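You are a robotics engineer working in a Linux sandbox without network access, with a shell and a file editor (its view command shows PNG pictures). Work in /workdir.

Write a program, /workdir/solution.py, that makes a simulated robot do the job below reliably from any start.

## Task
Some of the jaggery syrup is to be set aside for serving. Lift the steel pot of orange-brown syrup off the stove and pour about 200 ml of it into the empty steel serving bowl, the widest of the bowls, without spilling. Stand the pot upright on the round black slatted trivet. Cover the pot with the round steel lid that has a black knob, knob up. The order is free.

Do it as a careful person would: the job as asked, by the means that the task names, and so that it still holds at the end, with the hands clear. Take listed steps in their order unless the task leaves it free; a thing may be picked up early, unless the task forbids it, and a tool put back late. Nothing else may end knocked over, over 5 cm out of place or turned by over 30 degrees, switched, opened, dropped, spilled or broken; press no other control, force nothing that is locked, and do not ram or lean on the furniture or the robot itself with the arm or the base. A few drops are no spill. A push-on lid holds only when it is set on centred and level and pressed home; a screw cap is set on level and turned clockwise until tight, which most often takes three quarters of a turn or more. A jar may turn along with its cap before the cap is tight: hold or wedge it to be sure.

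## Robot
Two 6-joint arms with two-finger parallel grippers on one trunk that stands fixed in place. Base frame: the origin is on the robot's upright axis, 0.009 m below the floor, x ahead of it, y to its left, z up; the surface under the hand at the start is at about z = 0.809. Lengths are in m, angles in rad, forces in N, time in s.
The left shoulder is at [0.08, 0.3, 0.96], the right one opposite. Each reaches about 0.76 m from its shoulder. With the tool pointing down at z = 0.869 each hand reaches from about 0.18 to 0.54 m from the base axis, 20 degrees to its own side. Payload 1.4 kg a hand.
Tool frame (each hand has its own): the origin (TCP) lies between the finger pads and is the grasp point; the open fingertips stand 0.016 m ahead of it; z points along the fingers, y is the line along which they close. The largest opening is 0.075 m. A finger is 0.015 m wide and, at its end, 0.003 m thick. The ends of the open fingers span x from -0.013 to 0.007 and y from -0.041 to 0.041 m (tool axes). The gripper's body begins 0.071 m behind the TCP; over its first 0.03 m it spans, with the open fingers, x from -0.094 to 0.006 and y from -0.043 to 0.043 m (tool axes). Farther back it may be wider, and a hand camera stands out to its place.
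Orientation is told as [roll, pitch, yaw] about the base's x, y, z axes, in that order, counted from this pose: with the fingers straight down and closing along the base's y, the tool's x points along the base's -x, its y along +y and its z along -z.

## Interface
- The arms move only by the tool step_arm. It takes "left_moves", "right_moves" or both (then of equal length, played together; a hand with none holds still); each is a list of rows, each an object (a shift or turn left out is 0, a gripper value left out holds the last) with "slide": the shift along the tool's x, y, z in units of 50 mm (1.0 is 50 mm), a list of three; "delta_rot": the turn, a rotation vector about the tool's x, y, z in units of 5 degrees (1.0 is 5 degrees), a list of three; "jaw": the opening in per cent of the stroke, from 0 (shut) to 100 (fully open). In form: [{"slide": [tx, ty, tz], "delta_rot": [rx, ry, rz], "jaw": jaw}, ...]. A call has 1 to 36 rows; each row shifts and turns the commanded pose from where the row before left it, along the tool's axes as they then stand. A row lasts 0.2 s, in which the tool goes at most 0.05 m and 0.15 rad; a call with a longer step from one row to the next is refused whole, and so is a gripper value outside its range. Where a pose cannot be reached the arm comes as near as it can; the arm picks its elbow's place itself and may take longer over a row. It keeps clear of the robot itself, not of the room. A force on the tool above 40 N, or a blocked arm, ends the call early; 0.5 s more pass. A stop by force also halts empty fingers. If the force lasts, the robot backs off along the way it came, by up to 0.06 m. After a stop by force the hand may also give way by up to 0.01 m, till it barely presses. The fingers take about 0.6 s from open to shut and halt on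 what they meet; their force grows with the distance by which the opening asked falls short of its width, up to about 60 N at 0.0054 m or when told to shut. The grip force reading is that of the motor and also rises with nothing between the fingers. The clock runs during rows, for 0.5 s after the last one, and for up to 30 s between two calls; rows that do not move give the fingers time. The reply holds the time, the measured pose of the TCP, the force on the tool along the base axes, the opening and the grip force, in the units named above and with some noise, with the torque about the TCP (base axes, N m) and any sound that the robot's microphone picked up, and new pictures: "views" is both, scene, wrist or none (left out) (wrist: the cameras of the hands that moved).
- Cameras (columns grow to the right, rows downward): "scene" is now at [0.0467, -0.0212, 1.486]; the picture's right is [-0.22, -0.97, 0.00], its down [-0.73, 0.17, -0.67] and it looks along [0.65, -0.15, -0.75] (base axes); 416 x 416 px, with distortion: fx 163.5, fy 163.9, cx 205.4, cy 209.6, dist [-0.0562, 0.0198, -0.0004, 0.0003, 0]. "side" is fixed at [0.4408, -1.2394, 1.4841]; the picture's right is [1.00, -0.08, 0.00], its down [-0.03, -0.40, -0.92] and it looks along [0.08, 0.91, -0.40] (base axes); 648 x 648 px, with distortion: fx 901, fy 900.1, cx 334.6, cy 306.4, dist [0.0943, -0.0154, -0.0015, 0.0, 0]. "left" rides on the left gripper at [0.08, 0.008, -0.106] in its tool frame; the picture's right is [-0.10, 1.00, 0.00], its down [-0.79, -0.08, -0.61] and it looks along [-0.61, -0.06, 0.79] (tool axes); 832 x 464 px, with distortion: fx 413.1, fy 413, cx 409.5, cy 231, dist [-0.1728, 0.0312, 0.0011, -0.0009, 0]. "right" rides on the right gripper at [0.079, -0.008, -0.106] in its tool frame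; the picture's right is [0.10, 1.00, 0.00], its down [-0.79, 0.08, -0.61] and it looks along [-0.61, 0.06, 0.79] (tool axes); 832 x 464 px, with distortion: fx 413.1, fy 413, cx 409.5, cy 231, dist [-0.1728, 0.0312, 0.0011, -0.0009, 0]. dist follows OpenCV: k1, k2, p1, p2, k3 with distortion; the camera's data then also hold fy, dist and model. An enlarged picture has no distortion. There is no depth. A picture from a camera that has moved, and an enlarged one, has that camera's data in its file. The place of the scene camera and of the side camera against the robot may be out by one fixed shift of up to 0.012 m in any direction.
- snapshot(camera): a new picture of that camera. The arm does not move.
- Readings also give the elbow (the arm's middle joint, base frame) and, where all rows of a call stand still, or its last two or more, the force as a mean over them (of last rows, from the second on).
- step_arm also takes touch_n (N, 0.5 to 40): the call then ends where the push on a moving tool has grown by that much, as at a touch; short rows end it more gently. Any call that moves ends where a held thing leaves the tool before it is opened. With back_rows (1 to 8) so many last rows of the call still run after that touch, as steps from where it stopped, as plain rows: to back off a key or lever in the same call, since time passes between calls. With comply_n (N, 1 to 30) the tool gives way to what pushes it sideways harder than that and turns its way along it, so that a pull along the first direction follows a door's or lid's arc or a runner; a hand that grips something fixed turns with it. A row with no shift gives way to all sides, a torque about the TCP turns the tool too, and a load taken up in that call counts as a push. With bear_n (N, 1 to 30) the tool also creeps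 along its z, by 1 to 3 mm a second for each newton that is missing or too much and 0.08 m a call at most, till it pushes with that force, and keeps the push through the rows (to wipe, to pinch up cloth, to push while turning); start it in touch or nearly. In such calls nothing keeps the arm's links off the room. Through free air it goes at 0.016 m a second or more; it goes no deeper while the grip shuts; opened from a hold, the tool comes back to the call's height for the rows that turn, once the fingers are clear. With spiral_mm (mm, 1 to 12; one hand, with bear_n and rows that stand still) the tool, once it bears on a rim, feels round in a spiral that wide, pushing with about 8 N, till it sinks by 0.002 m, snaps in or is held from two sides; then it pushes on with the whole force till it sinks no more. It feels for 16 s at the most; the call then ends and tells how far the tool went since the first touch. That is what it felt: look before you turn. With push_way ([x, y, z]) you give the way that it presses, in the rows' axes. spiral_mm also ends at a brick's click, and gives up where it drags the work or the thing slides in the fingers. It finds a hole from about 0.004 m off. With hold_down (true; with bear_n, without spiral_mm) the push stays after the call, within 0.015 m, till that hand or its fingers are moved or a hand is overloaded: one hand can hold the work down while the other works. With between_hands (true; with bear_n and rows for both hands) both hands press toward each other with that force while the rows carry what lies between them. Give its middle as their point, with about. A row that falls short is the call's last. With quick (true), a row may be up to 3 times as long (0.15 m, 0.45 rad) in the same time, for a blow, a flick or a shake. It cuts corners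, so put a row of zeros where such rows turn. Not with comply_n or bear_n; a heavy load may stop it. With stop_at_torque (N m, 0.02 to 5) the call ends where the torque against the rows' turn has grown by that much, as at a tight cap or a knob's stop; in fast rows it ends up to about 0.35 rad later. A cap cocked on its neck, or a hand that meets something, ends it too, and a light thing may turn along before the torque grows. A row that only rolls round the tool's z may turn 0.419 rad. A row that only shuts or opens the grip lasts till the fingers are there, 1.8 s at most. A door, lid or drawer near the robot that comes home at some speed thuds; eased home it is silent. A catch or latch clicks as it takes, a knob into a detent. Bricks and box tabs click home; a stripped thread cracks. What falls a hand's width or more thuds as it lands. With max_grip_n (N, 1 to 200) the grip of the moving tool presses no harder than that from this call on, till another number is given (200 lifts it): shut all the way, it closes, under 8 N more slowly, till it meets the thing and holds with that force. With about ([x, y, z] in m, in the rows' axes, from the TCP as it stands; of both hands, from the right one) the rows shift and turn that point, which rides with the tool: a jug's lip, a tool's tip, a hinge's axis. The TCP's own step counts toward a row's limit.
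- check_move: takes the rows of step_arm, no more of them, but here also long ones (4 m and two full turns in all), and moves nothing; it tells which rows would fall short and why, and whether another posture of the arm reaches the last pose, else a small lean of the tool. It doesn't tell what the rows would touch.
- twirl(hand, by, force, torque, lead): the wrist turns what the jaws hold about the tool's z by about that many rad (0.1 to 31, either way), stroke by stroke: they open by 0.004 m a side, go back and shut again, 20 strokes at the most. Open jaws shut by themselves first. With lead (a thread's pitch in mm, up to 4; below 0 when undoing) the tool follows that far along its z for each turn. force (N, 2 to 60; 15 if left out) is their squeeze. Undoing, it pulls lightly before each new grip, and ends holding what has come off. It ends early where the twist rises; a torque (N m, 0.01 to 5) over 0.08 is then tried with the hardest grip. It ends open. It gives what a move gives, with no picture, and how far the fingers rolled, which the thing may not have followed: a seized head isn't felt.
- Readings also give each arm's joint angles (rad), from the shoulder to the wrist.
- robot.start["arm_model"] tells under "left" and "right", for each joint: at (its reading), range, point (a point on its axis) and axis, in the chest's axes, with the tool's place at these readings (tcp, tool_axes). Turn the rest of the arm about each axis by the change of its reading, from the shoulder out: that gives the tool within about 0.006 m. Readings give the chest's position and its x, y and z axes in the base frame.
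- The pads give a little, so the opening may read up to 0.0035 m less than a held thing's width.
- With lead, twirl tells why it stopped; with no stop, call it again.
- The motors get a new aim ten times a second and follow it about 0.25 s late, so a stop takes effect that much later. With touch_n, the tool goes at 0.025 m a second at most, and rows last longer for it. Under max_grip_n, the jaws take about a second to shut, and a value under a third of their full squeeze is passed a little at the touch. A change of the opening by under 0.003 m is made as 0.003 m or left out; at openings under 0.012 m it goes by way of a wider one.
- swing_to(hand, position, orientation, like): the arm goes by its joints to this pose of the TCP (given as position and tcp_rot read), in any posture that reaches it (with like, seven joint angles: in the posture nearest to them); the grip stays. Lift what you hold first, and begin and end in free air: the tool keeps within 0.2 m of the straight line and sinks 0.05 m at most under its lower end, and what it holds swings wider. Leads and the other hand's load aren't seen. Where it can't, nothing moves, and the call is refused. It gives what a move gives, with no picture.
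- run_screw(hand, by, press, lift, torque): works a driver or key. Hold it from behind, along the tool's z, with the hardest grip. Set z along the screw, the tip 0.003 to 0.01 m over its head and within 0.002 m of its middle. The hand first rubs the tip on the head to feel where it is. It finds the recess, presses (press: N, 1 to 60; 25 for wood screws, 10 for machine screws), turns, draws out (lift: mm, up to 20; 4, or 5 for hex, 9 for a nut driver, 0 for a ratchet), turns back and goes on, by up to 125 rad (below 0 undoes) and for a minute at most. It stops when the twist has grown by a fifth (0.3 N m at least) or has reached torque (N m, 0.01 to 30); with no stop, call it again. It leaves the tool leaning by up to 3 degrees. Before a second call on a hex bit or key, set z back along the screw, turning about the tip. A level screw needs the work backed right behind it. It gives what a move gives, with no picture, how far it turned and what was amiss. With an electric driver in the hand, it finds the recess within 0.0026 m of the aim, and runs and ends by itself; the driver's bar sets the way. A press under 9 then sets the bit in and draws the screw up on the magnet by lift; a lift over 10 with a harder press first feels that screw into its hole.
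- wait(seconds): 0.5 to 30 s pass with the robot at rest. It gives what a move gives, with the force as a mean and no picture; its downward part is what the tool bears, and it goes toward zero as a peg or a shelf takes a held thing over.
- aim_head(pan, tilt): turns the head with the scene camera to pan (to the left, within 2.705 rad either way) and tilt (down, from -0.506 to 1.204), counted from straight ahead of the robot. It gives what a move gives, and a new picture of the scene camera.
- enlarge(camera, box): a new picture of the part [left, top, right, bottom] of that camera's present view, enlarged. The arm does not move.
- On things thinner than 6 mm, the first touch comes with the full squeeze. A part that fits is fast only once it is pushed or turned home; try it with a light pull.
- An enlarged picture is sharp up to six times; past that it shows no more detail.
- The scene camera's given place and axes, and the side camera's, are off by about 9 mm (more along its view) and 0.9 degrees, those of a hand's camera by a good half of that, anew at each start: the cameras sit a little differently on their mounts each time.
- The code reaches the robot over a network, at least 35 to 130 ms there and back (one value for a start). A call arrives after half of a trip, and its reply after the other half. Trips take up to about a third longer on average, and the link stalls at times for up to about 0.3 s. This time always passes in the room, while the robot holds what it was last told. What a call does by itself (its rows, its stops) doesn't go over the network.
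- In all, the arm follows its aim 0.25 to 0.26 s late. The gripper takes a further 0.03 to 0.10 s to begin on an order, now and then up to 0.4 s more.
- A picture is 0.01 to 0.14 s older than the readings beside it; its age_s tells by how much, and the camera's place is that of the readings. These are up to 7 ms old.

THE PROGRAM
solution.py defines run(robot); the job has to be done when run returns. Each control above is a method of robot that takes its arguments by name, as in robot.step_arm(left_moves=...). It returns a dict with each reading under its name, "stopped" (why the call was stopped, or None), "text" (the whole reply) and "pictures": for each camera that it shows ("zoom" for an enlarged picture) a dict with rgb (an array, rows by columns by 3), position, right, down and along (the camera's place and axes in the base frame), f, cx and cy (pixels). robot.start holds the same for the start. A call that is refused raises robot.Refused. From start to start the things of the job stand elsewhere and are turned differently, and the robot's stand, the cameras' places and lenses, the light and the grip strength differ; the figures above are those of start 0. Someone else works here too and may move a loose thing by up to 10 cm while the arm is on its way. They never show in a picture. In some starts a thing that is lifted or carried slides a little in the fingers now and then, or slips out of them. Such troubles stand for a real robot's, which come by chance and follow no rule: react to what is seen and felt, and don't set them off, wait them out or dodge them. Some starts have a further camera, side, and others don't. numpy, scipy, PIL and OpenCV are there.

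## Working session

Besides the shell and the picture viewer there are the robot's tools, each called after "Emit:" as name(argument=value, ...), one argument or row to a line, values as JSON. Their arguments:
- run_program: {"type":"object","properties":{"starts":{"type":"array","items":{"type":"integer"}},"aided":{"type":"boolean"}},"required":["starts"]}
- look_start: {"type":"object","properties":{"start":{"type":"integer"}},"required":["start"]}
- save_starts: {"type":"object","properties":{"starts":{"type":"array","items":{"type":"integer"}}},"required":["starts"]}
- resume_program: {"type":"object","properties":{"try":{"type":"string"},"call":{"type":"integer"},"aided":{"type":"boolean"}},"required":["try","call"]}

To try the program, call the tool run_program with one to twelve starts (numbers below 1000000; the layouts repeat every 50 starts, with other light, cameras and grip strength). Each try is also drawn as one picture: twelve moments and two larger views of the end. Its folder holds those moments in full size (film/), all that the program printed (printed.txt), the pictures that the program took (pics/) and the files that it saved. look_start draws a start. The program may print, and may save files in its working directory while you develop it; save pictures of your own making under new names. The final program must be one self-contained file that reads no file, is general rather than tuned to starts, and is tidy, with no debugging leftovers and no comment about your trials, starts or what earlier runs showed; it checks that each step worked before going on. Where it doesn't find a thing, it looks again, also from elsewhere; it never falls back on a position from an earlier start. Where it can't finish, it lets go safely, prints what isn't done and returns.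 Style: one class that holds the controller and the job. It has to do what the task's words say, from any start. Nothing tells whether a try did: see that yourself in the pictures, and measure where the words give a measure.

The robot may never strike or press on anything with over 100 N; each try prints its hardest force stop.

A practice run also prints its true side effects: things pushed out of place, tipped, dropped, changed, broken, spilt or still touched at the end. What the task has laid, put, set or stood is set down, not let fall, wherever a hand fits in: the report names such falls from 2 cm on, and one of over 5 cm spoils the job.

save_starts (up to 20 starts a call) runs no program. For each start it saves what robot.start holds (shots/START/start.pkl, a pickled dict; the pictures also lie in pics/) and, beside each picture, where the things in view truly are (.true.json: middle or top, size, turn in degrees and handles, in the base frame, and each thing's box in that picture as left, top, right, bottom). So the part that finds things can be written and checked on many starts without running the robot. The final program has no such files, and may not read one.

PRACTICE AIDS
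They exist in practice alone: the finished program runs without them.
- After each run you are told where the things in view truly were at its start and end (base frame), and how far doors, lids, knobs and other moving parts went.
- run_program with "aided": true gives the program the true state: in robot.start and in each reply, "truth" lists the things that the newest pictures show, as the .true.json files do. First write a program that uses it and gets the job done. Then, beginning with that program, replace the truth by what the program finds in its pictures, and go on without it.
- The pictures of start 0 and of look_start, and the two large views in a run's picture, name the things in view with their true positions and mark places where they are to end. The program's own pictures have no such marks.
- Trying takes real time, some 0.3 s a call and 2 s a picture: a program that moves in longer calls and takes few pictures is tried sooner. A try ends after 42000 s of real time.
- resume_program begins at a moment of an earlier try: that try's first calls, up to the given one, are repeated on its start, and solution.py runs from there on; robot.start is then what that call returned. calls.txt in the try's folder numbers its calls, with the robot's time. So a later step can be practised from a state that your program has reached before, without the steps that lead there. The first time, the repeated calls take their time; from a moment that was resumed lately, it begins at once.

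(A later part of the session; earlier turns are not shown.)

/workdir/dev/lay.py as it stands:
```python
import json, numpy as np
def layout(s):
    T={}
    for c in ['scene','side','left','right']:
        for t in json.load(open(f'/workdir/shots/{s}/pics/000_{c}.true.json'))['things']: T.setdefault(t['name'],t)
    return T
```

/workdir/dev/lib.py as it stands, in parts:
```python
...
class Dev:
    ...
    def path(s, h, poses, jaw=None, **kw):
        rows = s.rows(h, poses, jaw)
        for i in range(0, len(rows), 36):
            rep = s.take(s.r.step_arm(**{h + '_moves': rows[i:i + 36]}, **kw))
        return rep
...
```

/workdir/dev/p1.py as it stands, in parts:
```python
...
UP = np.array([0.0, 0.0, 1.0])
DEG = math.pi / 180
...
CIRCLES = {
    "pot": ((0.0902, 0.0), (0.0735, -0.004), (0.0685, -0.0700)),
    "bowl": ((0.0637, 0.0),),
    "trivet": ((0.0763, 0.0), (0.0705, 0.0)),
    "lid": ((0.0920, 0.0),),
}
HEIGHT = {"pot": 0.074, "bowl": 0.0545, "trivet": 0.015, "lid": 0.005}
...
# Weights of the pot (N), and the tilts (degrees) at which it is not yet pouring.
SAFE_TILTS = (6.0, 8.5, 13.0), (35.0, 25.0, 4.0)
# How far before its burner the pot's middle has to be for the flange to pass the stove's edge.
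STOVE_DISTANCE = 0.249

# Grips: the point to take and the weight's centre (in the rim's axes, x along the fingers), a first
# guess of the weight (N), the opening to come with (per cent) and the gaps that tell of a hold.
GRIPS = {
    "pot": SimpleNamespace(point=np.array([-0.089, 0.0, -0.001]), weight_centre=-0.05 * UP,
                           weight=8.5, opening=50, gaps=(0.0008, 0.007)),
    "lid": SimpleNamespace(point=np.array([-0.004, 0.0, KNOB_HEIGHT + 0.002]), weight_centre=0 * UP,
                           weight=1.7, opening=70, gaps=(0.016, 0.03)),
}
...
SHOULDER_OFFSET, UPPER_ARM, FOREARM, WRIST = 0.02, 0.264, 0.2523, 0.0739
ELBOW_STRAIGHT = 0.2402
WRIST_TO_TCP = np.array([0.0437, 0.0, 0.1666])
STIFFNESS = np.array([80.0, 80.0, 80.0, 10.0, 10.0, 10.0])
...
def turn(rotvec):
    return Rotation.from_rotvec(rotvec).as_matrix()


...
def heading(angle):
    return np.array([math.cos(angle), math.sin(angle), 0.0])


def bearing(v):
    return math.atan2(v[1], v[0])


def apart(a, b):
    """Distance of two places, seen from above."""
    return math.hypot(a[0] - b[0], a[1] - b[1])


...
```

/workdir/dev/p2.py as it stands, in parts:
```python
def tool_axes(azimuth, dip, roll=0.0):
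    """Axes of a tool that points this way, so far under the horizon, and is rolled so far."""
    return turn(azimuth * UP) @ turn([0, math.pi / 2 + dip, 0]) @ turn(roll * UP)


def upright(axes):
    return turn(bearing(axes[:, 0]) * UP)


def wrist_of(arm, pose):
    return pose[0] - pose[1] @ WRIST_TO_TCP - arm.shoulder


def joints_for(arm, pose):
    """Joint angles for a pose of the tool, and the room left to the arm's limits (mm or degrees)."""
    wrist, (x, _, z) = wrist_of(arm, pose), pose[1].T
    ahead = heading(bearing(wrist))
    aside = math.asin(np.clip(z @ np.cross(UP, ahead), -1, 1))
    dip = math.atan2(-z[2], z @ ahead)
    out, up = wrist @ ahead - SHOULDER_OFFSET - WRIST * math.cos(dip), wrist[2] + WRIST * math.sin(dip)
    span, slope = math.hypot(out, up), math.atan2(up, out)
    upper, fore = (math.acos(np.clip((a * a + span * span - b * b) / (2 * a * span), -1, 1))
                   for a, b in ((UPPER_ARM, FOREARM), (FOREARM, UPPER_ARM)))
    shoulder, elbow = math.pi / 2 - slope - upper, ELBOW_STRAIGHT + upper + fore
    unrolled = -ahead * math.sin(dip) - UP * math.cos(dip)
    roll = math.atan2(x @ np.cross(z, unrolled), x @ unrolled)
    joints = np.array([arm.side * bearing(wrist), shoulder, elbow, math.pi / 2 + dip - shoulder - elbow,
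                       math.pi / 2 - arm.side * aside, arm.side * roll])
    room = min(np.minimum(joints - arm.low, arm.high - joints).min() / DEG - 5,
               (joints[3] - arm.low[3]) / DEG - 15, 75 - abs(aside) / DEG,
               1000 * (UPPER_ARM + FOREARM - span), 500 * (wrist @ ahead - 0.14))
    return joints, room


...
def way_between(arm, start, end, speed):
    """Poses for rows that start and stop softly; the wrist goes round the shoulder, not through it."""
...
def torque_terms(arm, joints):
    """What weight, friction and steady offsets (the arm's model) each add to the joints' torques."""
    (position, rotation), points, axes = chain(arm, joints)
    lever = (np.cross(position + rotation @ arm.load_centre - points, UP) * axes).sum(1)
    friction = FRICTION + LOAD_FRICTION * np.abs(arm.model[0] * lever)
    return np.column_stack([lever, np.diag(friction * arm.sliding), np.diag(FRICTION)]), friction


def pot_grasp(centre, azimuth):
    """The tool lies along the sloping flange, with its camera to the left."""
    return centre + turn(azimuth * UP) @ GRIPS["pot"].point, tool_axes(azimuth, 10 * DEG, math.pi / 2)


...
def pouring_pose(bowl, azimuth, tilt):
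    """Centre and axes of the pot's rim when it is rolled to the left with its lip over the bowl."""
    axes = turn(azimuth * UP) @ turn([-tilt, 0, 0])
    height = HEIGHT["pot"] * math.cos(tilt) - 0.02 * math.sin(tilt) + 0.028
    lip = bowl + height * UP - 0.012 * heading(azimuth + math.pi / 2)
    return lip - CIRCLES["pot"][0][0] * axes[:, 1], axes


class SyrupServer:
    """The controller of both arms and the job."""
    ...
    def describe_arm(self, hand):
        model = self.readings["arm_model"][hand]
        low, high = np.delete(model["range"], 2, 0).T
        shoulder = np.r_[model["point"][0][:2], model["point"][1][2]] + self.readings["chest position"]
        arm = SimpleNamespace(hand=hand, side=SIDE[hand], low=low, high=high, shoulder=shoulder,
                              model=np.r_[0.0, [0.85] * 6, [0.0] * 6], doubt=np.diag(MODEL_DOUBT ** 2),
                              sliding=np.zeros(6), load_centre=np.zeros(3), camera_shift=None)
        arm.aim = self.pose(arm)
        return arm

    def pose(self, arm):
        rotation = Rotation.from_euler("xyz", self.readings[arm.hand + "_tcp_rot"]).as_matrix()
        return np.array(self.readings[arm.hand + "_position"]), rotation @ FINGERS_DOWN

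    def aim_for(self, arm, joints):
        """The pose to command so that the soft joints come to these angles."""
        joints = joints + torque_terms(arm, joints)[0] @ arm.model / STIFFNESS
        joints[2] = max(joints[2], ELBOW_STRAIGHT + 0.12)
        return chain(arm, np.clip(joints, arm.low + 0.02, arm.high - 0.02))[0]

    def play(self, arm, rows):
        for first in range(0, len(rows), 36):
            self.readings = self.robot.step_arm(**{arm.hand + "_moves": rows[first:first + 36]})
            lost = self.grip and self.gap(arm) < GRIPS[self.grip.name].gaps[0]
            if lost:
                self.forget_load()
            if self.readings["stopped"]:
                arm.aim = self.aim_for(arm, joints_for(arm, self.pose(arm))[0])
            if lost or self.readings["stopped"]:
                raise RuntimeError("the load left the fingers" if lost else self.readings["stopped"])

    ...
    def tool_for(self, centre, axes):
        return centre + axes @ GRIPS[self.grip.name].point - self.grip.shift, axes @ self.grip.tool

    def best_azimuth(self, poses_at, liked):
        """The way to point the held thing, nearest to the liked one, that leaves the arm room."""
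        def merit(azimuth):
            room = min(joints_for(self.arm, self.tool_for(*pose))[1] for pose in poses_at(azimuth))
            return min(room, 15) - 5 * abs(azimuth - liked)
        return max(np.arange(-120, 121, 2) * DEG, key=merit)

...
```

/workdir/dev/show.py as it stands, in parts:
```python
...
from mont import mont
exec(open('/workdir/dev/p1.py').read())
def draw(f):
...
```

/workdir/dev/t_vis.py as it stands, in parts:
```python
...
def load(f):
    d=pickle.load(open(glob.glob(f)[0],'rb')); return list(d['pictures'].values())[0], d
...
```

View /tmp/m.png

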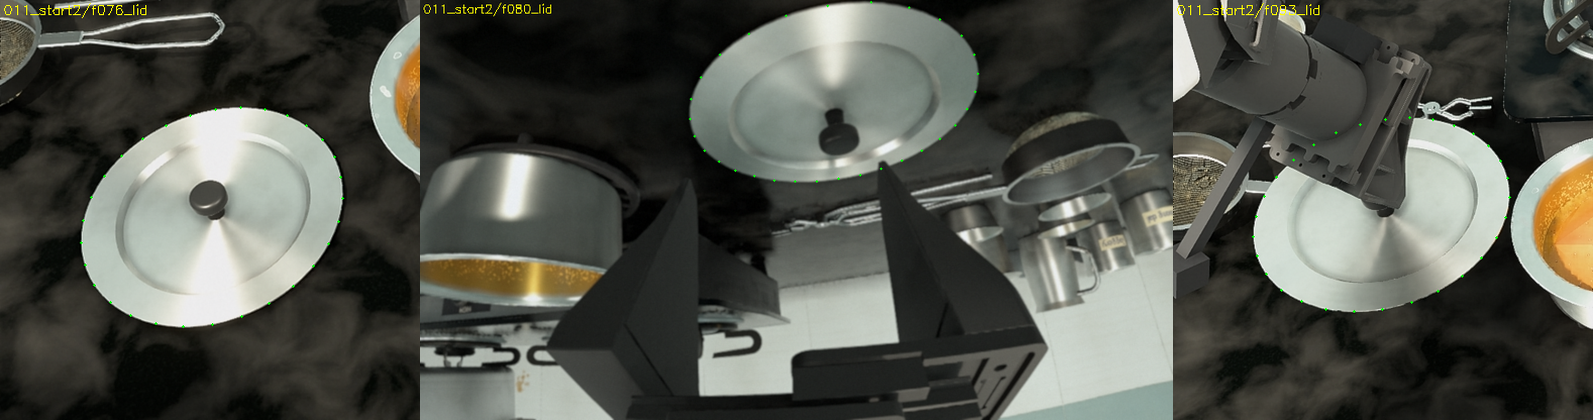

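```bash
cd /workdir && cp dev/p1.py dev/p1_v1.py && cp dev/p2.py dev/p2_v1.py && python3 - <<'E'
import re
def sub(f, a, b):
    s = open(f).read(); assert s.count(a) == 1, (s.count(a), a); open(f, 'w').write(s.replace(a, b))
P1, P2 = 'dev/p1.py', 'dev/p2.py'
sub(P1, '''SAFE_TILTS = (6.0, 8.5, 13.0), (35.0, 25.0, 4.0)
''', '''SAFE_TILTS = (6.0, 8.5, 13.0), (35.0, 25.0, 4.0)
# The way in which the pot pours, counted to the left from the way in which the fingers point.
POUR_ANGLE = 115 * DEG
''')
sub(P1, 'STOVE_DISTANCE = 0.249', 'STOVE_DISTANCE = 0.246')
sub(P1, '''guess of the weight (N), the opening to come with (per cent) and the gaps that tell of a hold.
''', '''guess of the weight (N), the opening to come with (per cent), the gaps that tell of a good hold, and
# how far the thing is carried tipped back: so the pot's weight seats its sloping flange in the fingers.
''')
sub(P1, 'gaps=(0.0008, 0.007)),', 'gaps=(0.0008, 0.0045), tipped=14 * DEG),')
sub(P1, 'gaps=(0.016, 0.03)),', 'gaps=(0.016, 0.03), tipped=0.0),')
sub(P2, '''def upright(axes):
    return turn(bearing(axes[:, 0]) * UP)
''', '''def carrying_axes(name, azimuth):
    return turn(azimuth * UP) @ turn([0, -GRIPS[name].tipped, 0])
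''')
sub(P2, '''    axes = turn(azimuth * UP) @ turn([-tilt, 0, 0])
    height = HEIGHT["pot"] * math.cos(tilt) - 0.02 * math.sin(tilt) + 0.028
    lip = bowl + height * UP - 0.012 * heading(azimuth + math.pi / 2)
    return lip - CIRCLES["pot"][0][0] * axes[:, 1], axes
''', '''    axes = turn(azimuth * UP) @ turn(tilt * heading(POUR_ANGLE + math.pi / 2))
    height = HEIGHT["pot"] * math.cos(tilt) - 0.02 * math.sin(tilt) + 0.028
    lip = bowl + height * UP - 0.012 * heading(azimuth + POUR_ANGLE)
    return lip - CIRCLES["pot"][0][0] * axes @ heading(POUR_ANGLE), axes
''')
sub(P2, '''                arm.aim = self.aim_for(arm, joints_for(arm, self.pose(arm))[0])
''', '''                arm.aim = self.pose(arm)
''')
E
cat > dev/plan2.py <<'E'
import sys, pickle; sys.path.insert(0, '/workdir/dev')
exec(open('/workdir/dev/p1.py').read() + open('/workdir/dev/p2.py').read())
from lay import layout
np.set_printoptions(precision=2, suppress=True)
for s in range(30):
    st = pickle.load(open(f'/workdir/shots/{s}/start.pkl', 'rb')); S = SyrupServer(SimpleNamespace(start=st)); arm = S.arm
    T = layout(s); pot = np.array(T['steel pot']['centre']) + [0, 0, .037]; b = np.array(T['steel serving bowl']['centre']) + [0, 0, .0275]; t = np.array(T['trivet']['centre']) + [0, 0, .0075]
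    def room(a): return min(joints_for(arm, pot_grasp(pot - back * heading(a), a))[1] for back in (-0.005, 0.07))
    a0 = max(np.arange(-90, 91, 2) * DEG, key=lambda a: min(room(a), 22) - 5 * abs(a - bearing(pot - arm.shoulder)))
    S.grip = SimpleNamespace(name='pot', tool=tool_axes(0, 10 * DEG, math.pi / 2), shift=np.zeros(3))
    R = lambda *p: joints_for(arm, S.tool_for(*p))[1]
    view = bearing(b - [0.047, -.02, 0])
    a1 = S.best_azimuth(lambda a: [pouring_pose(b, a, k * DEG) for k in (20, 50)], view - 20 * DEG)
    pl = t + .074 * UP
    a2 = S.best_azimuth(lambda a: [(pl + h * UP, carrying_axes('pot', a)) for h in (.035, .19)] + [(pl - .07 * heading(a), turn(a * UP))], bearing(pl - arm.shoulder))
    c = pouring_pose(b, a1, 25 * DEG)[0]; ck = T.get('pressure cooker'); az = bearing(pot - arm.shoulder)
    w = wrist_of(arm, S.tool_for(*pouring_pose(b, a1, 30 * DEG))) + arm.shoulder
    print(s, f"pick {a0/DEG:.0f}/{az/DEG:.0f} r{room(a0):.0f} lift {R(pot+.06*UP-.04*heading(a0), carrying_axes('pot', a0)):.0f} clear {R(pot+.06*UP-.17*heading(az), carrying_axes('pot', az)):.0f}",
          f"| pour {(a1-view)/DEG:.0f} r", [round(R(*pouring_pose(b, a1, k * DEG))) for k in (20, 38, 55)], f"over {R(np.r_[c[:2], pot[2]+.06], carrying_axes('pot', a1)):.0f} wx {w[0]:.2f} stove {pot[0]-c[0]:.2f}", ck and f"ck {apart(c, ck['centre']):.2f}",
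          f"| set {(a2-bearing(pl-arm.shoulder))/DEG:.0f}", [round(R(pl + h * UP, carrying_axes('pot', a2))) for h in (.035, .19)], round(R(pl - .07 * heading(a2), turn(a2 * UP))))
E
python3 dev/plan2.py
```

```text
0 pick -30/-31 r24 lift 23 clear 17 | pour -19 r [18, 25, 22] over 8 wx 0.28 stove 0.31 None | set 42 [2, 9] 4
1 pick -28/-28 r24 lift 23 clear 14 | pour 11 r [18, 18, 6] over 10 wx 0.15 stove 0.36 ck 0.39 | set 46 [-6, 3] -1
2 pick -16/-17 r24 lift 23 clear 12 | pour 19 r [3, 3, -1] over -1 wx 0.22 stove 0.30 ck 0.36 | set 43 [-15, 4] -1
3 pick -22/-22 r24 lift 23 clear 9 | pour 14 r [12, 12, 3] over 6 wx 0.18 stove 0.33 ck 0.37 | set 39 [-32, 0] -3
4 pick -24/-25 r24 lift 23 clear 10 | pour 10 r [13, 19, 9] over 5 wx 0.17 stove 0.35 ck 0.35 | set 36 [-42, -5] -4
5 pick -26/-26 r24 lift 23 clear 11 | pour -21 r [34, 28, 16] over 22 wx 0.28 stove 0.30 ck 0.29 | set 47 [-9, 2] -2
6 pick -26/-27 r24 lift 23 clear 10 | pour 13 r [13, 15, 6] over 5 wx 0.16 stove 0.32 ck 0.38 | set 44 [-15, 3] -2
7 pick -22/-22 r24 lift 21 clear 8 | pour -0 r [24, 27, 11] over 16 wx 0.26 stove 0.24 ck 0.30 | set 42 [-20, 4] -2
8 pick -30/-30 r24 lift 23 clear 14 | pour -19 r [40, 27, 15] over 22 wx 0.21 stove 0.39 None | set 44 [-10, 4] -1
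9 pick -26/-26 r24 lift 23 clear 14 | pour 15 r [9, 9, 2] over 2 wx 0.21 stove 0.30 ck 0.36 | set 38 [-32, 1] -3
10 pick -24/-24 r24 lift 23 clear 13 | pour 4 r [23, 26, 10] over 14 wx 0.20 stove 0.33 ck 0.33 | set 40 [-26, 4] -2
11 pick -38/-30 r5 lift 24 clear 20 | pour -2 r [35, 26, 11] over 20 wx 0.17 stove 0.41 None | set 46 [-11, 3] -2
12 pick -20/-19 r24 lift 23 clear 12 | pour 19 r [2, 2, -1] over -2 wx 0.23 stove 0.28 ck 0.36 | set 35 [-38, 1] -3
13 pick -18/-17 r24 lift 18 clear 10 | pour 18 r [6, 6, -2] over 5 wx 0.15 stove 0.32 ck 0.35 | set 34 [-43, -2] -4
14 pick -26/-27 r24 lift 23 clear 15 | pour -20 r [34, 29, 16] over 22 wx 0.32 stove 0.25 None | set 47 [-5, 2] -2
15 pick -32/-31 r24 lift 23 clear 10 | pour -17 r [38, 25, 12] over 22 wx 0.27 stove 0.26 None | set 43 [-20, 3] -2
16 pick -24/-23 r24 lift 23 clear 12 | pour 10 r [14, 16, 7] over 5 wx 0.24 stove 0.25 ck 0.30 | set 40 [-22, 5] -1
17 pick -26/-27 r24 lift 23 clear 13 | pour 15 r [11, 13, 6] over 2 wx 0.12 stove 0.36 ck 0.34 | set 35 [-40, 1] -4
18 pick -16/-16 r24 lift 23 clear 10 | pour 11 r [15, 14, 5] over 8 wx 0.22 stove 0.32 None | set 43 [-21, 3] -2
19 pick -18/-18 r24 lift 23 clear 12 | pour -19 r [24, 31, 19] over 15 wx 0.34 stove 0.24 None | set 45 [-8, 4] -1
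20 pick -28/-27 r24 lift 14 clear 5 | pour 16 r [10, 10, 2] over 6 wx 0.14 stove 0.28 ck 0.32 | set 35 [-51, -9] -5
21 pick -26/-25 r24 lift 23 clear 10 | pour -27 r [18, 22, 23] over 11 wx 0.31 stove 0.30 None | set 41 [-27, 2] -2
22 pick -28/-28 r22 lift 23 clear 15 | pour -21 r [38, 25, 13] over 22 wx 0.29 stove 0.31 ck 0.31 | set 46 [-11, 2] -2
23 pick -18/-18 r24 lift 18 clear 7 | pour 9 r [13, 17, 7] over 6 wx 0.23 stove 0.26 ck 0.33 | set 31 [-63, -11] -5
24 pick -30/-29 r24 lift 23 clear 14 | pour -7 r [40, 25, 11] over 21 wx 0.18 stove 0.35 None | set 45 [-9, 4] -1
25 pick -22/-22 r24 lift 20 clear 10 | pour 13 r [10, 10, 3] over 4 wx 0.24 stove 0.23 ck 0.29 | set 40 [-26, 4] -2
26 pick -24/-23 r24 lift 23 clear 15 | pour 3 r [19, 25, 11] over 10 wx 0.26 stove 0.26 ck 0.34 | set 42 [-18, 5] -1
27 pick -24/-24 r24 lift 22 clear 12 | pour 3 r [24, 28, 11] over 14 wx 0.18 stove 0.31 ck 0.29 | set 41 [-21, 5] -2
28 pick -26/-27 r24 lift 23 clear 15 | pour -20 r [36, 28, 16] over 22 wx 0.27 stove 0.34 None | set 42 [2, 9] 4
29 pick -24/-25 r24 lift 23 clear 12 | pour -0 r [32, 26, 11] over 19 wx 0.17 stove 0.36 ck 0.34 | set 45 [-12, 3] -2
```

```bash
cd /workdir && cat > dev/plan3.py <<'E'
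import sys, pickle; sys.path.insert(0, '/workdir/dev')
exec(open('/workdir/dev/p1.py').read() + open('/workdir/dev/p2.py').read())
from lay import layout
np.set_printoptions(precision=2, suppress=True)
for s in range(30):
    st = pickle.load(open(f'/workdir/shots/{s}/start.pkl', 'rb')); S = SyrupServer(SimpleNamespace(start=st)); arm = S.arm
    T = layout(s); t = np.array(T['trivet']['centre']) + [0, 0, .0075]
    S.grip = SimpleNamespace(name='pot', tool=tool_axes(0, 10 * DEG, math.pi / 2), shift=np.zeros(3))
    pl = t + .074 * UP; rad = bearing(pl - arm.shoulder)
    arm.load_centre = (GRIPS['pot'].weight_centre - GRIPS['pot'].point) @ S.grip.tool; arm.model[0] = 6.3
    def R(h, a, tl):
        pose = S.tool_for(pl + h * UP, turn(a * UP) @ turn([0, -tl * DEG, 0]))
        q = joints_for(arm, pose)[0]; qa = q + torque_terms(arm, q)[0] @ arm.model / STIFFNESS
        return (qa[3] - arm.low[3]) / DEG, abs(q[4] / DEG - 90), (wrist_of(arm, pose) + arm.shoulder)[0], q[5] / DEG
    line = f'{s} d {apart(pl, arm.shoulder):.2f}'
    for h, tl in ((0, 0), (.03, 8), (.035, 12), (.08, 12), (.19, 12)):
        a = max([a for a in range(0, 70, 2) if R(h, rad + a * DEG, tl)[1] < 78 and R(h, rad + a * DEG, tl)[2] > .12 and a < 58], key=lambda a: R(h, rad + a * DEG, tl)[0])
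        line += f' | {R(h, rad, tl)[0]:.0f} {R(h, rad + a * DEG, tl)[0]:.0f}@{a}'
    print(line)
E
python3 dev/plan3.py | sort -k3 -n | awk 'NR%2==1'
```

```text
13 d 0.42 | -33 67@44 | -52 6@40 | -63 -20@40 | -40 -11@40 | 30 30@0
12 d 0.43 | -25 73@46 | -43 8@40 | -54 -16@40 | -32 -6@40 | 29 29@0
9 d 0.46 | -21 74@48 | -37 15@44 | -47 -11@44 | -30 -3@44 | 22 22@38
10 d 0.49 | -15 78@50 | -29 20@46 | -38 -4@46 | -23 3@46 | 19 25@42
15 d 0.52 | -11 24@32 | -25 1@30 | -33 -10@30 | -21 -2@30 | 15 22@30
7 d 0.52 | -11 82@52 | -24 25@48 | -33 2@48 | -21 8@48 | 15 27@46
6 d 0.54 | -7 92@54 | -20 27@48 | -28 5@48 | -17 11@48 | 16 30@48
8 d 0.56 | -2 103@56 | -14 34@50 | -22 11@50 | -12 17@50 | 19 34@50
5 d 0.57 | -2 101@56 | -14 34@50 | -22 12@50 | -12 17@50 | 17 34@50
14 d 0.58 | 2 102@56 | -11 36@50 | -18 15@50 | -8 21@50 | 20 38@50Traceback (most recent call last):
  File "/workdir/dev/plan3.py", line 17, in <module>
    a = max([a for a in range(0, 70, 2) if R(h, rad + a * DEG, tl)[1] < 78 and R(h, rad + a * DEG, tl)[2] > .12 and a < 58], key=lambda a: R(h, rad + a * DEG, tl)[0])
ValueError: max() iterable argument is empty
```

```bash
cd /workdir; cat > solution.py <<'E'
import numpy as np
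from scipy.spatial.transform import Rotation
def run(robot):
    def rot(r): return Rotation.from_euler('xyz', r['left_tcp_rot']).as_matrix() @ np.diag([-1., 1, -1])
    r = robot.start; R = rot(r); last = None
    for dz, n in ((-.08, 24), (.08, 24)) * 10:
        d = np.array([0, 0, dz]) @ R / 0.05
        s = np.diff((1 - np.cos(np.linspace(0, np.pi, n + 1))) / 2)
        r = robot.step_arm(left_moves=[{'slide': (d * w).tolist()} for w in s])
        if r['left_finger_gap'] != last: print(dz, n, r['time_s'], r['left_finger_gap'], r['stopped'])
        last = r['left_finger_gap']
        if r['stopped']: break
E
```

```text
(no output)
```

Emit:
resume_program(
  try="011_start9",
  call=42,
)

```text
start 9: the program ran to its end; ended at 77 s after 2 calls; force stops 0; side effects: spilled 284 ml or g; serving bowl was pushed out of place; something was spilt; picture: runs/019_start9/film.png
truly, at the start (base frame, m): steel pot middle [0.769, -0.045, 0.984], turned -96.0 degrees; steel serving bowl middle [0.44, -0.184, 0.829], turned 102.0 degrees; trivet middle [0.421, 0.014, 0.81], turned 180.0 degrees; steel pot lid middle [0.436, 0.307, 0.815], turned -166.0 degrees; rear burner knob middle [0.597, -0.254, 0.857], turned to 0.0 degrees (shut 0.0, open 170.0); wire strainer middle [0.651, 0.331, 0.826], turned -93.0 degrees; left burner knob middle [0.614, -0.09, 0.857], turned to 0.0 degrees (shut 0.0, open 170.0); pot tongs middle [0.741, 0.226, 0.807], turned -88.0 degrees; pan support middle [0.723, -0.493, 0.926], turned -96.0 degrees; burner head middle [0.723, -0.493, 0.919], turned -96.0 degrees; tongs arm middle [0.759, 0.212, 0.809], turned to 9.0 degrees (shut 0.0, open 32.0); pressure cooker middle [0.693, -0.549, 1.005], turned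 -118.0 degrees
truly, at the end (base frame, m): steel pot middle [0.299, -0.211, 0.839], turned -123.0 degrees; steel serving bowl middle [0.478, -0.102, 0.829], turned 61.0 degrees; trivet middle [0.421, 0.014, 0.81], turned 180.0 degrees; steel pot lid middle [0.436, 0.307, 0.815], turned -166.0 degrees; rear burner knob middle [0.597, -0.254, 0.857], turned to 0.0 degrees (shut 0.0, open 170.0); left burner knob middle [0.614, -0.09, 0.857], turned to 0.0 degrees (shut 0.0, open 170.0); right burner knob middle [0.58, -0.418, 0.857], turned to 0.0 degrees (shut 0.0, open 170.0)
truly, parts that move: rear burner knob turns from 0 (shut) to 170 (open) degrees: 0 at the start, 0 to 0 on the way, 0 at the end; left burner knob turns from 0 (shut) to 170 (open) degrees: 0 at the start, 0 to 0 on the way, 0 at the end; tongs arm turns from 0 (shut) to 32 (open) degrees: 9 at the start, 9 to 9 on the way, 9 at the end; right burner knob turns from 0 (shut) to 170 (open) degrees: 0 at the start, 0 to 0 on the way, 0 at the end
-0.08 24 72.9 0.0026 None
0.08 24 77.2 0.0 stopped in row 18 (left hand): the held thing left the tool; the commanded pose is now the measured one
```

```bash
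cd /workdir && ls runs/011_start*/pics | grep side | head -3; grep -h 'robot.s body' runs/011_start9/log.txt | head -2 | cut -c1-400; python3 - <<'E'
from PIL import Image
a=Image.open('/workdir/start0/pics/000_side.png').crop((0,100,648,560)); b=Image.open('/workdir/runs/018_start9/film/'+sorted(__import__('os').listdir('/workdir/runs/018_start9/film'))[1])
print(b.size)
m=Image.new('RGB',(648+460,460)); m.paste(a,(0,0)); m.paste(b.resize((460,460)),(648,0)); m.save('/tmp/m.png')
E
```

```text
000_side.json
000_side.png
000_side.json
   !! 53 step_arm None ["left hand out of reach, approached as far as the arm can: row 6 (row 6: the arm would meet the robot's body; short by 0.005 m and 0.0 rad)"]
   !! 54 step_arm None ["left hand out of reach, approached as far as the arm can: row 3 (row 3: the arm would meet the robot's body; short by 0.008 m and 0.0 rad)"]
(640, 400)
```

View /tmp/m.png

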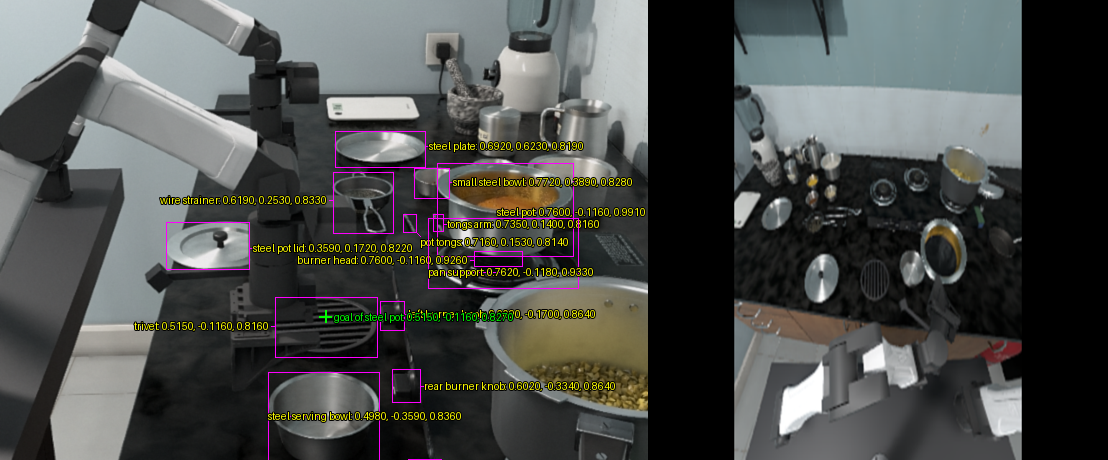

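```bash
cd /workdir && cat > dev/ed.py <<'E'
P1, P2 = '/workdir/dev/p1.py', '/workdir/dev/p2.py'
def sub(f, a, b):
    s = open(f).read(); assert s.count(a) == 1, (s.count(a), a); open(f, 'w').write(s.replace(a, b))
def swap(f, start, end, b):
    s = open(f).read(); assert s.count(start) == 1, (s.count(start), start); i = s.index(start); j = s.index(end, i + 1); open(f, 'w').write(s[:i] + b + s[j:])
E
cd dev && python3 - <<'E'
from ed import *
sub(P2, '''    room = min(np.minimum(joints - arm.low, arm.high - joints).min() / DEG - 5,
               (joints[3] - arm.low[3]) / DEG - 15, 75 - abs(aside) / DEG,
               1000 * (UPPER_ARM + FOREARM - span), 500 * (wrist @ ahead - 0.14))
''', '''    sag = 4 + 12 * math.cos(aside)
    off_stand = (wrist - WRIST * (ahead * math.cos(dip) - UP * math.sin(dip)))[::2] - STAND_EDGE
    room = min(np.minimum(joints - arm.low, arm.high - joints).min() / DEG - 5,
               (joints[3] - arm.low[3]) / DEG - sag, 72 - abs(aside) / DEG, 1000 * (UPPER_ARM + FOREARM - span),
               500 * min(wrist @ ahead - 0.14, off_stand.max() - 0.05,
                         apart(wrist, (0, -2 * arm.shoulder[1])) - 0.12))
''')
sub(P1, '''ELBOW_STRAIGHT = 0.2402
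''', '''STAND_EDGE = np.array([0.08, -0.07])
ELBOW_STRAIGHT = 0.2402
''')
E
cat > plan2.py <<'E'
import sys, pickle; sys.path.insert(0, '/workdir/dev')
exec(open('/workdir/dev/p1.py').read() + open('/workdir/dev/p2.py').read())
from lay import layout
np.set_printoptions(precision=2, suppress=True)
for s in range(30):
    st = pickle.load(open(f'/workdir/shots/{s}/start.pkl', 'rb')); S = SyrupServer(SimpleNamespace(start=st)); arm = S.arm
    T = layout(s); pot = np.array(T['steel pot']['centre']) + [0, 0, .037]; b = np.array(T['steel serving bowl']['centre']) + [0, 0, .0275]; t = np.array(T['trivet']['centre']) + [0, 0, .0075]
    S.grip = SimpleNamespace(name='pot', tool=tool_axes(0, 10 * DEG, math.pi / 2), shift=np.zeros(3))
    R = lambda *p: joints_for(arm, S.tool_for(*p))[1]
    view = bearing(b - [0.047, -.02, 0]); line = f'{s} b{b[:2]}'
    for POUR_ANGLE in (115 * DEG, 107 * DEG):
        a1 = S.best_azimuth(lambda a: [pouring_pose(b, a, k * DEG) for k in (25, 45)] + [(pouring_pose(b, a, 25 * DEG)[0] + .03 * UP, carrying_axes('pot', a))], view - 20 * DEG)
        c = pouring_pose(b, a1, 25 * DEG)[0]
        line += f" | {(a1-view)/DEG:.0f} {[round(R(*pouring_pose(b, a1, k * DEG))) for k in (25, 40)]} {R(c + .03 * UP, carrying_axes('pot', a1)):.0f} {R(np.r_[c[:2], pot[2]+.06], carrying_axes('pot', a1)):.0f}"
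    pl = t + .074 * UP
    def way(a):
        w = way_between(arm, S.tool_for(pl + .19 * UP, carrying_axes('pot', a)), S.tool_for(pl + .03 * UP, turn(a * UP)), .15)
        return [round(joints_for(arm, p)[1]) for p in w[::2]] + [round(R(pl, turn(a * UP))), round(R(pl - .07 * heading(a) + .012 * UP, turn(a * UP)))]
    a2 = S.best_azimuth(lambda a: [(pl + .19 * UP, carrying_axes('pot', a)), (pl + .11 * UP, turn(a * UP) @ turn([0, -7 * DEG, 0])), (pl, turn(a * UP)), (pl - .05 * heading(a) + .01 * UP, turn(a * UP))], bearing(pl - arm.shoulder))
    print(line, f"| set {(a2-bearing(pl-arm.shoulder))/DEG:.0f}", way(a2))
E
python3 plan2.py
```

```text
0 b[ 0.5  -0.36] | -19 [20, 25] 16 8 | -19 [30, 29] 22 19 | set -30 [17, 17, 18, 16, 14, 14, 11]
1 b[ 0.4  -0.25] | -13 [19, 8] 16 16 | -13 [19, 15] 15 15 | set -32 [14, 14, 15, 15, 13, 10, 8]
2 b[ 0.44 -0.15] | -7 [20, 6] 16 19 | -3 [21, 20] 16 18 | set 31 [15, 15, 15, 16, 16, 16, 7]
3 b[ 0.42 -0.21] | -16 [14, 2] 12 21 | -8 [18, 16] 11 14 | set 35 [5, 5, 5, 6, 7, 1, -3]
4 b[ 0.42 -0.25] | -20 [13, 1] 10 21 | -14 [22, 14] 10 19 | set 32 [4, 5, 5, 6, 6, -1, -5]
5 b[ 0.5  -0.34] | -21 [29, 26] 22 22 | -21 [26, 29] 22 22 | set -33 [11, 12, 14, 15, 12, 9, 6]
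6 b[ 0.41 -0.23] | -17 [15, 3] 12 21 | -11 [19, 15] 12 14 | set -34 [9, 10, 11, 13, 11, 6, 4]
7 b[ 0.51 -0.22] | -6 [21, 20] 20 20 | -16 [23, 19] 16 21 | set 32 [12, 12, 12, 13, 13, 7, 4]
8 b[ 0.42 -0.39] | -29 [19, 16] 17 23 | -19 [20, 23] 16 16 | set -32 [12, 13, 13, 14, 12, 8, 7]
9 b[ 0.44 -0.18] | -11 [18, 6] 15 20 | -5 [22, 20] 15 18 | set 30 [10, 10, 10, 10, 11, 3, 0]
10 b[ 0.45 -0.25] | -20 [19, 7] 16 21 | -14 [28, 19] 16 21 | set 32 [11, 11, 11, 11, 12, 3, 2]
11 b[ 0.41 -0.3 ] | -20 [20, 9] 18 22 | -20 [26, 18] 18 22 | set -32 [13, 13, 14, 15, 12, 9, 6]
12 b[ 0.44 -0.14] | -5 [21, 8] 18 18 | -3 [19, 20] 17 17 | set 25 [11, 12, 13, 14, 15, 5, 1]
13 b[ 0.39 -0.2 ] | -6 [11, 7] 8 8 | -8 [15, 15] 10 10 | set 24 [9, 10, 12, 12, 13, 2, 0]
14 b[ 0.55 -0.29] | -20 [37, 26] 22 22 | -20 [40, 31] 22 22 | set -31 [14, 14, 15, 16, 13, 10, 9]
15 b[ 0.5  -0.31] | -19 [27, 21] 22 22 | -19 [24, 26] 21 22 | set -35 [8, 9, 11, 12, 9, 6, 0]
16 b[ 0.47 -0.19] | 10 [13, 11] 12 5 | -10 [30, 20] 18 20 | set 32 [11, 11, 11, 12, 12, 5, 3]
17 b[ 0.37 -0.25] | -11 [10, 8] 7 7 | -13 [15, 15] 11 11 | set 25 [12, 13, 13, 14, 14, 5, 1]
18 b[ 0.46 -0.19] | 11 [12, 4] 10 8 | -11 [25, 16] 12 20 | set 35 [9, 9, 9, 10, 10, 5, 1]
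19 b[ 0.57 -0.28] | -19 [26, 29] 21 15 | -19 [36, 34] 22 22 | set 29 [17, 19, 19, 20, 20, 20, 9]
20 b[ 0.38 -0.23] | -16 [13, 1] 10 20 | -10 [13, 13] 9 9 | set 27 [3, 6, 7, 7, 8, -2, -5]
21 b[ 0.52 -0.37] | -27 [20, 23] 16 11 | -23 [22, 28] 18 13 | set -35 [6, 7, 9, 11, 8, 3, -5]
22 b[ 0.52 -0.31] | -21 [33, 22] 22 22 | -21 [32, 27] 22 22 | set -34 [10, 11, 12, 14, 11, 9, 5]
23 b[ 0.47 -0.2 ] | 9 [13, 7] 9 6 | -15 [23, 14] 11 20 | set 23 [5, 4, 2, 2, 2, -3, -7]
24 b[ 0.42 -0.32] | -29 [20, 9] 17 23 | -21 [28, 20] 18 22 | set -31 [13, 13, 14, 14, 13, 8, 8]
25 b[ 0.47 -0.17] | 9 [11, 9] 10 10 | -7 [28, 20] 16 19 | set 32 [10, 10, 10, 11, 11, 3, 1]
26 b[ 0.51 -0.2 ] | -7 [22, 19] 20 20 | -17 [29, 19] 19 21 | set -32 [12, 12, 13, 14, 11, 6, 4]
27 b[ 0.43 -0.27] | -19 [21, 10] 18 21 | -17 [27, 18] 18 21 | set 29 [14, 15, 16, 16, 17, 7, 7]
28 b[ 0.49 -0.34] | -20 [25, 26] 22 22 | -20 [28, 25] 19 22 | set -30 [16, 16, 17, 17, 14, 14, 11]
29 b[ 0.41 -0.3 ] | -20 [18, 7] 16 22 | -16 [20, 19] 16 16 | set -33 [11, 12, 13, 14, 11, 8, 5]
```

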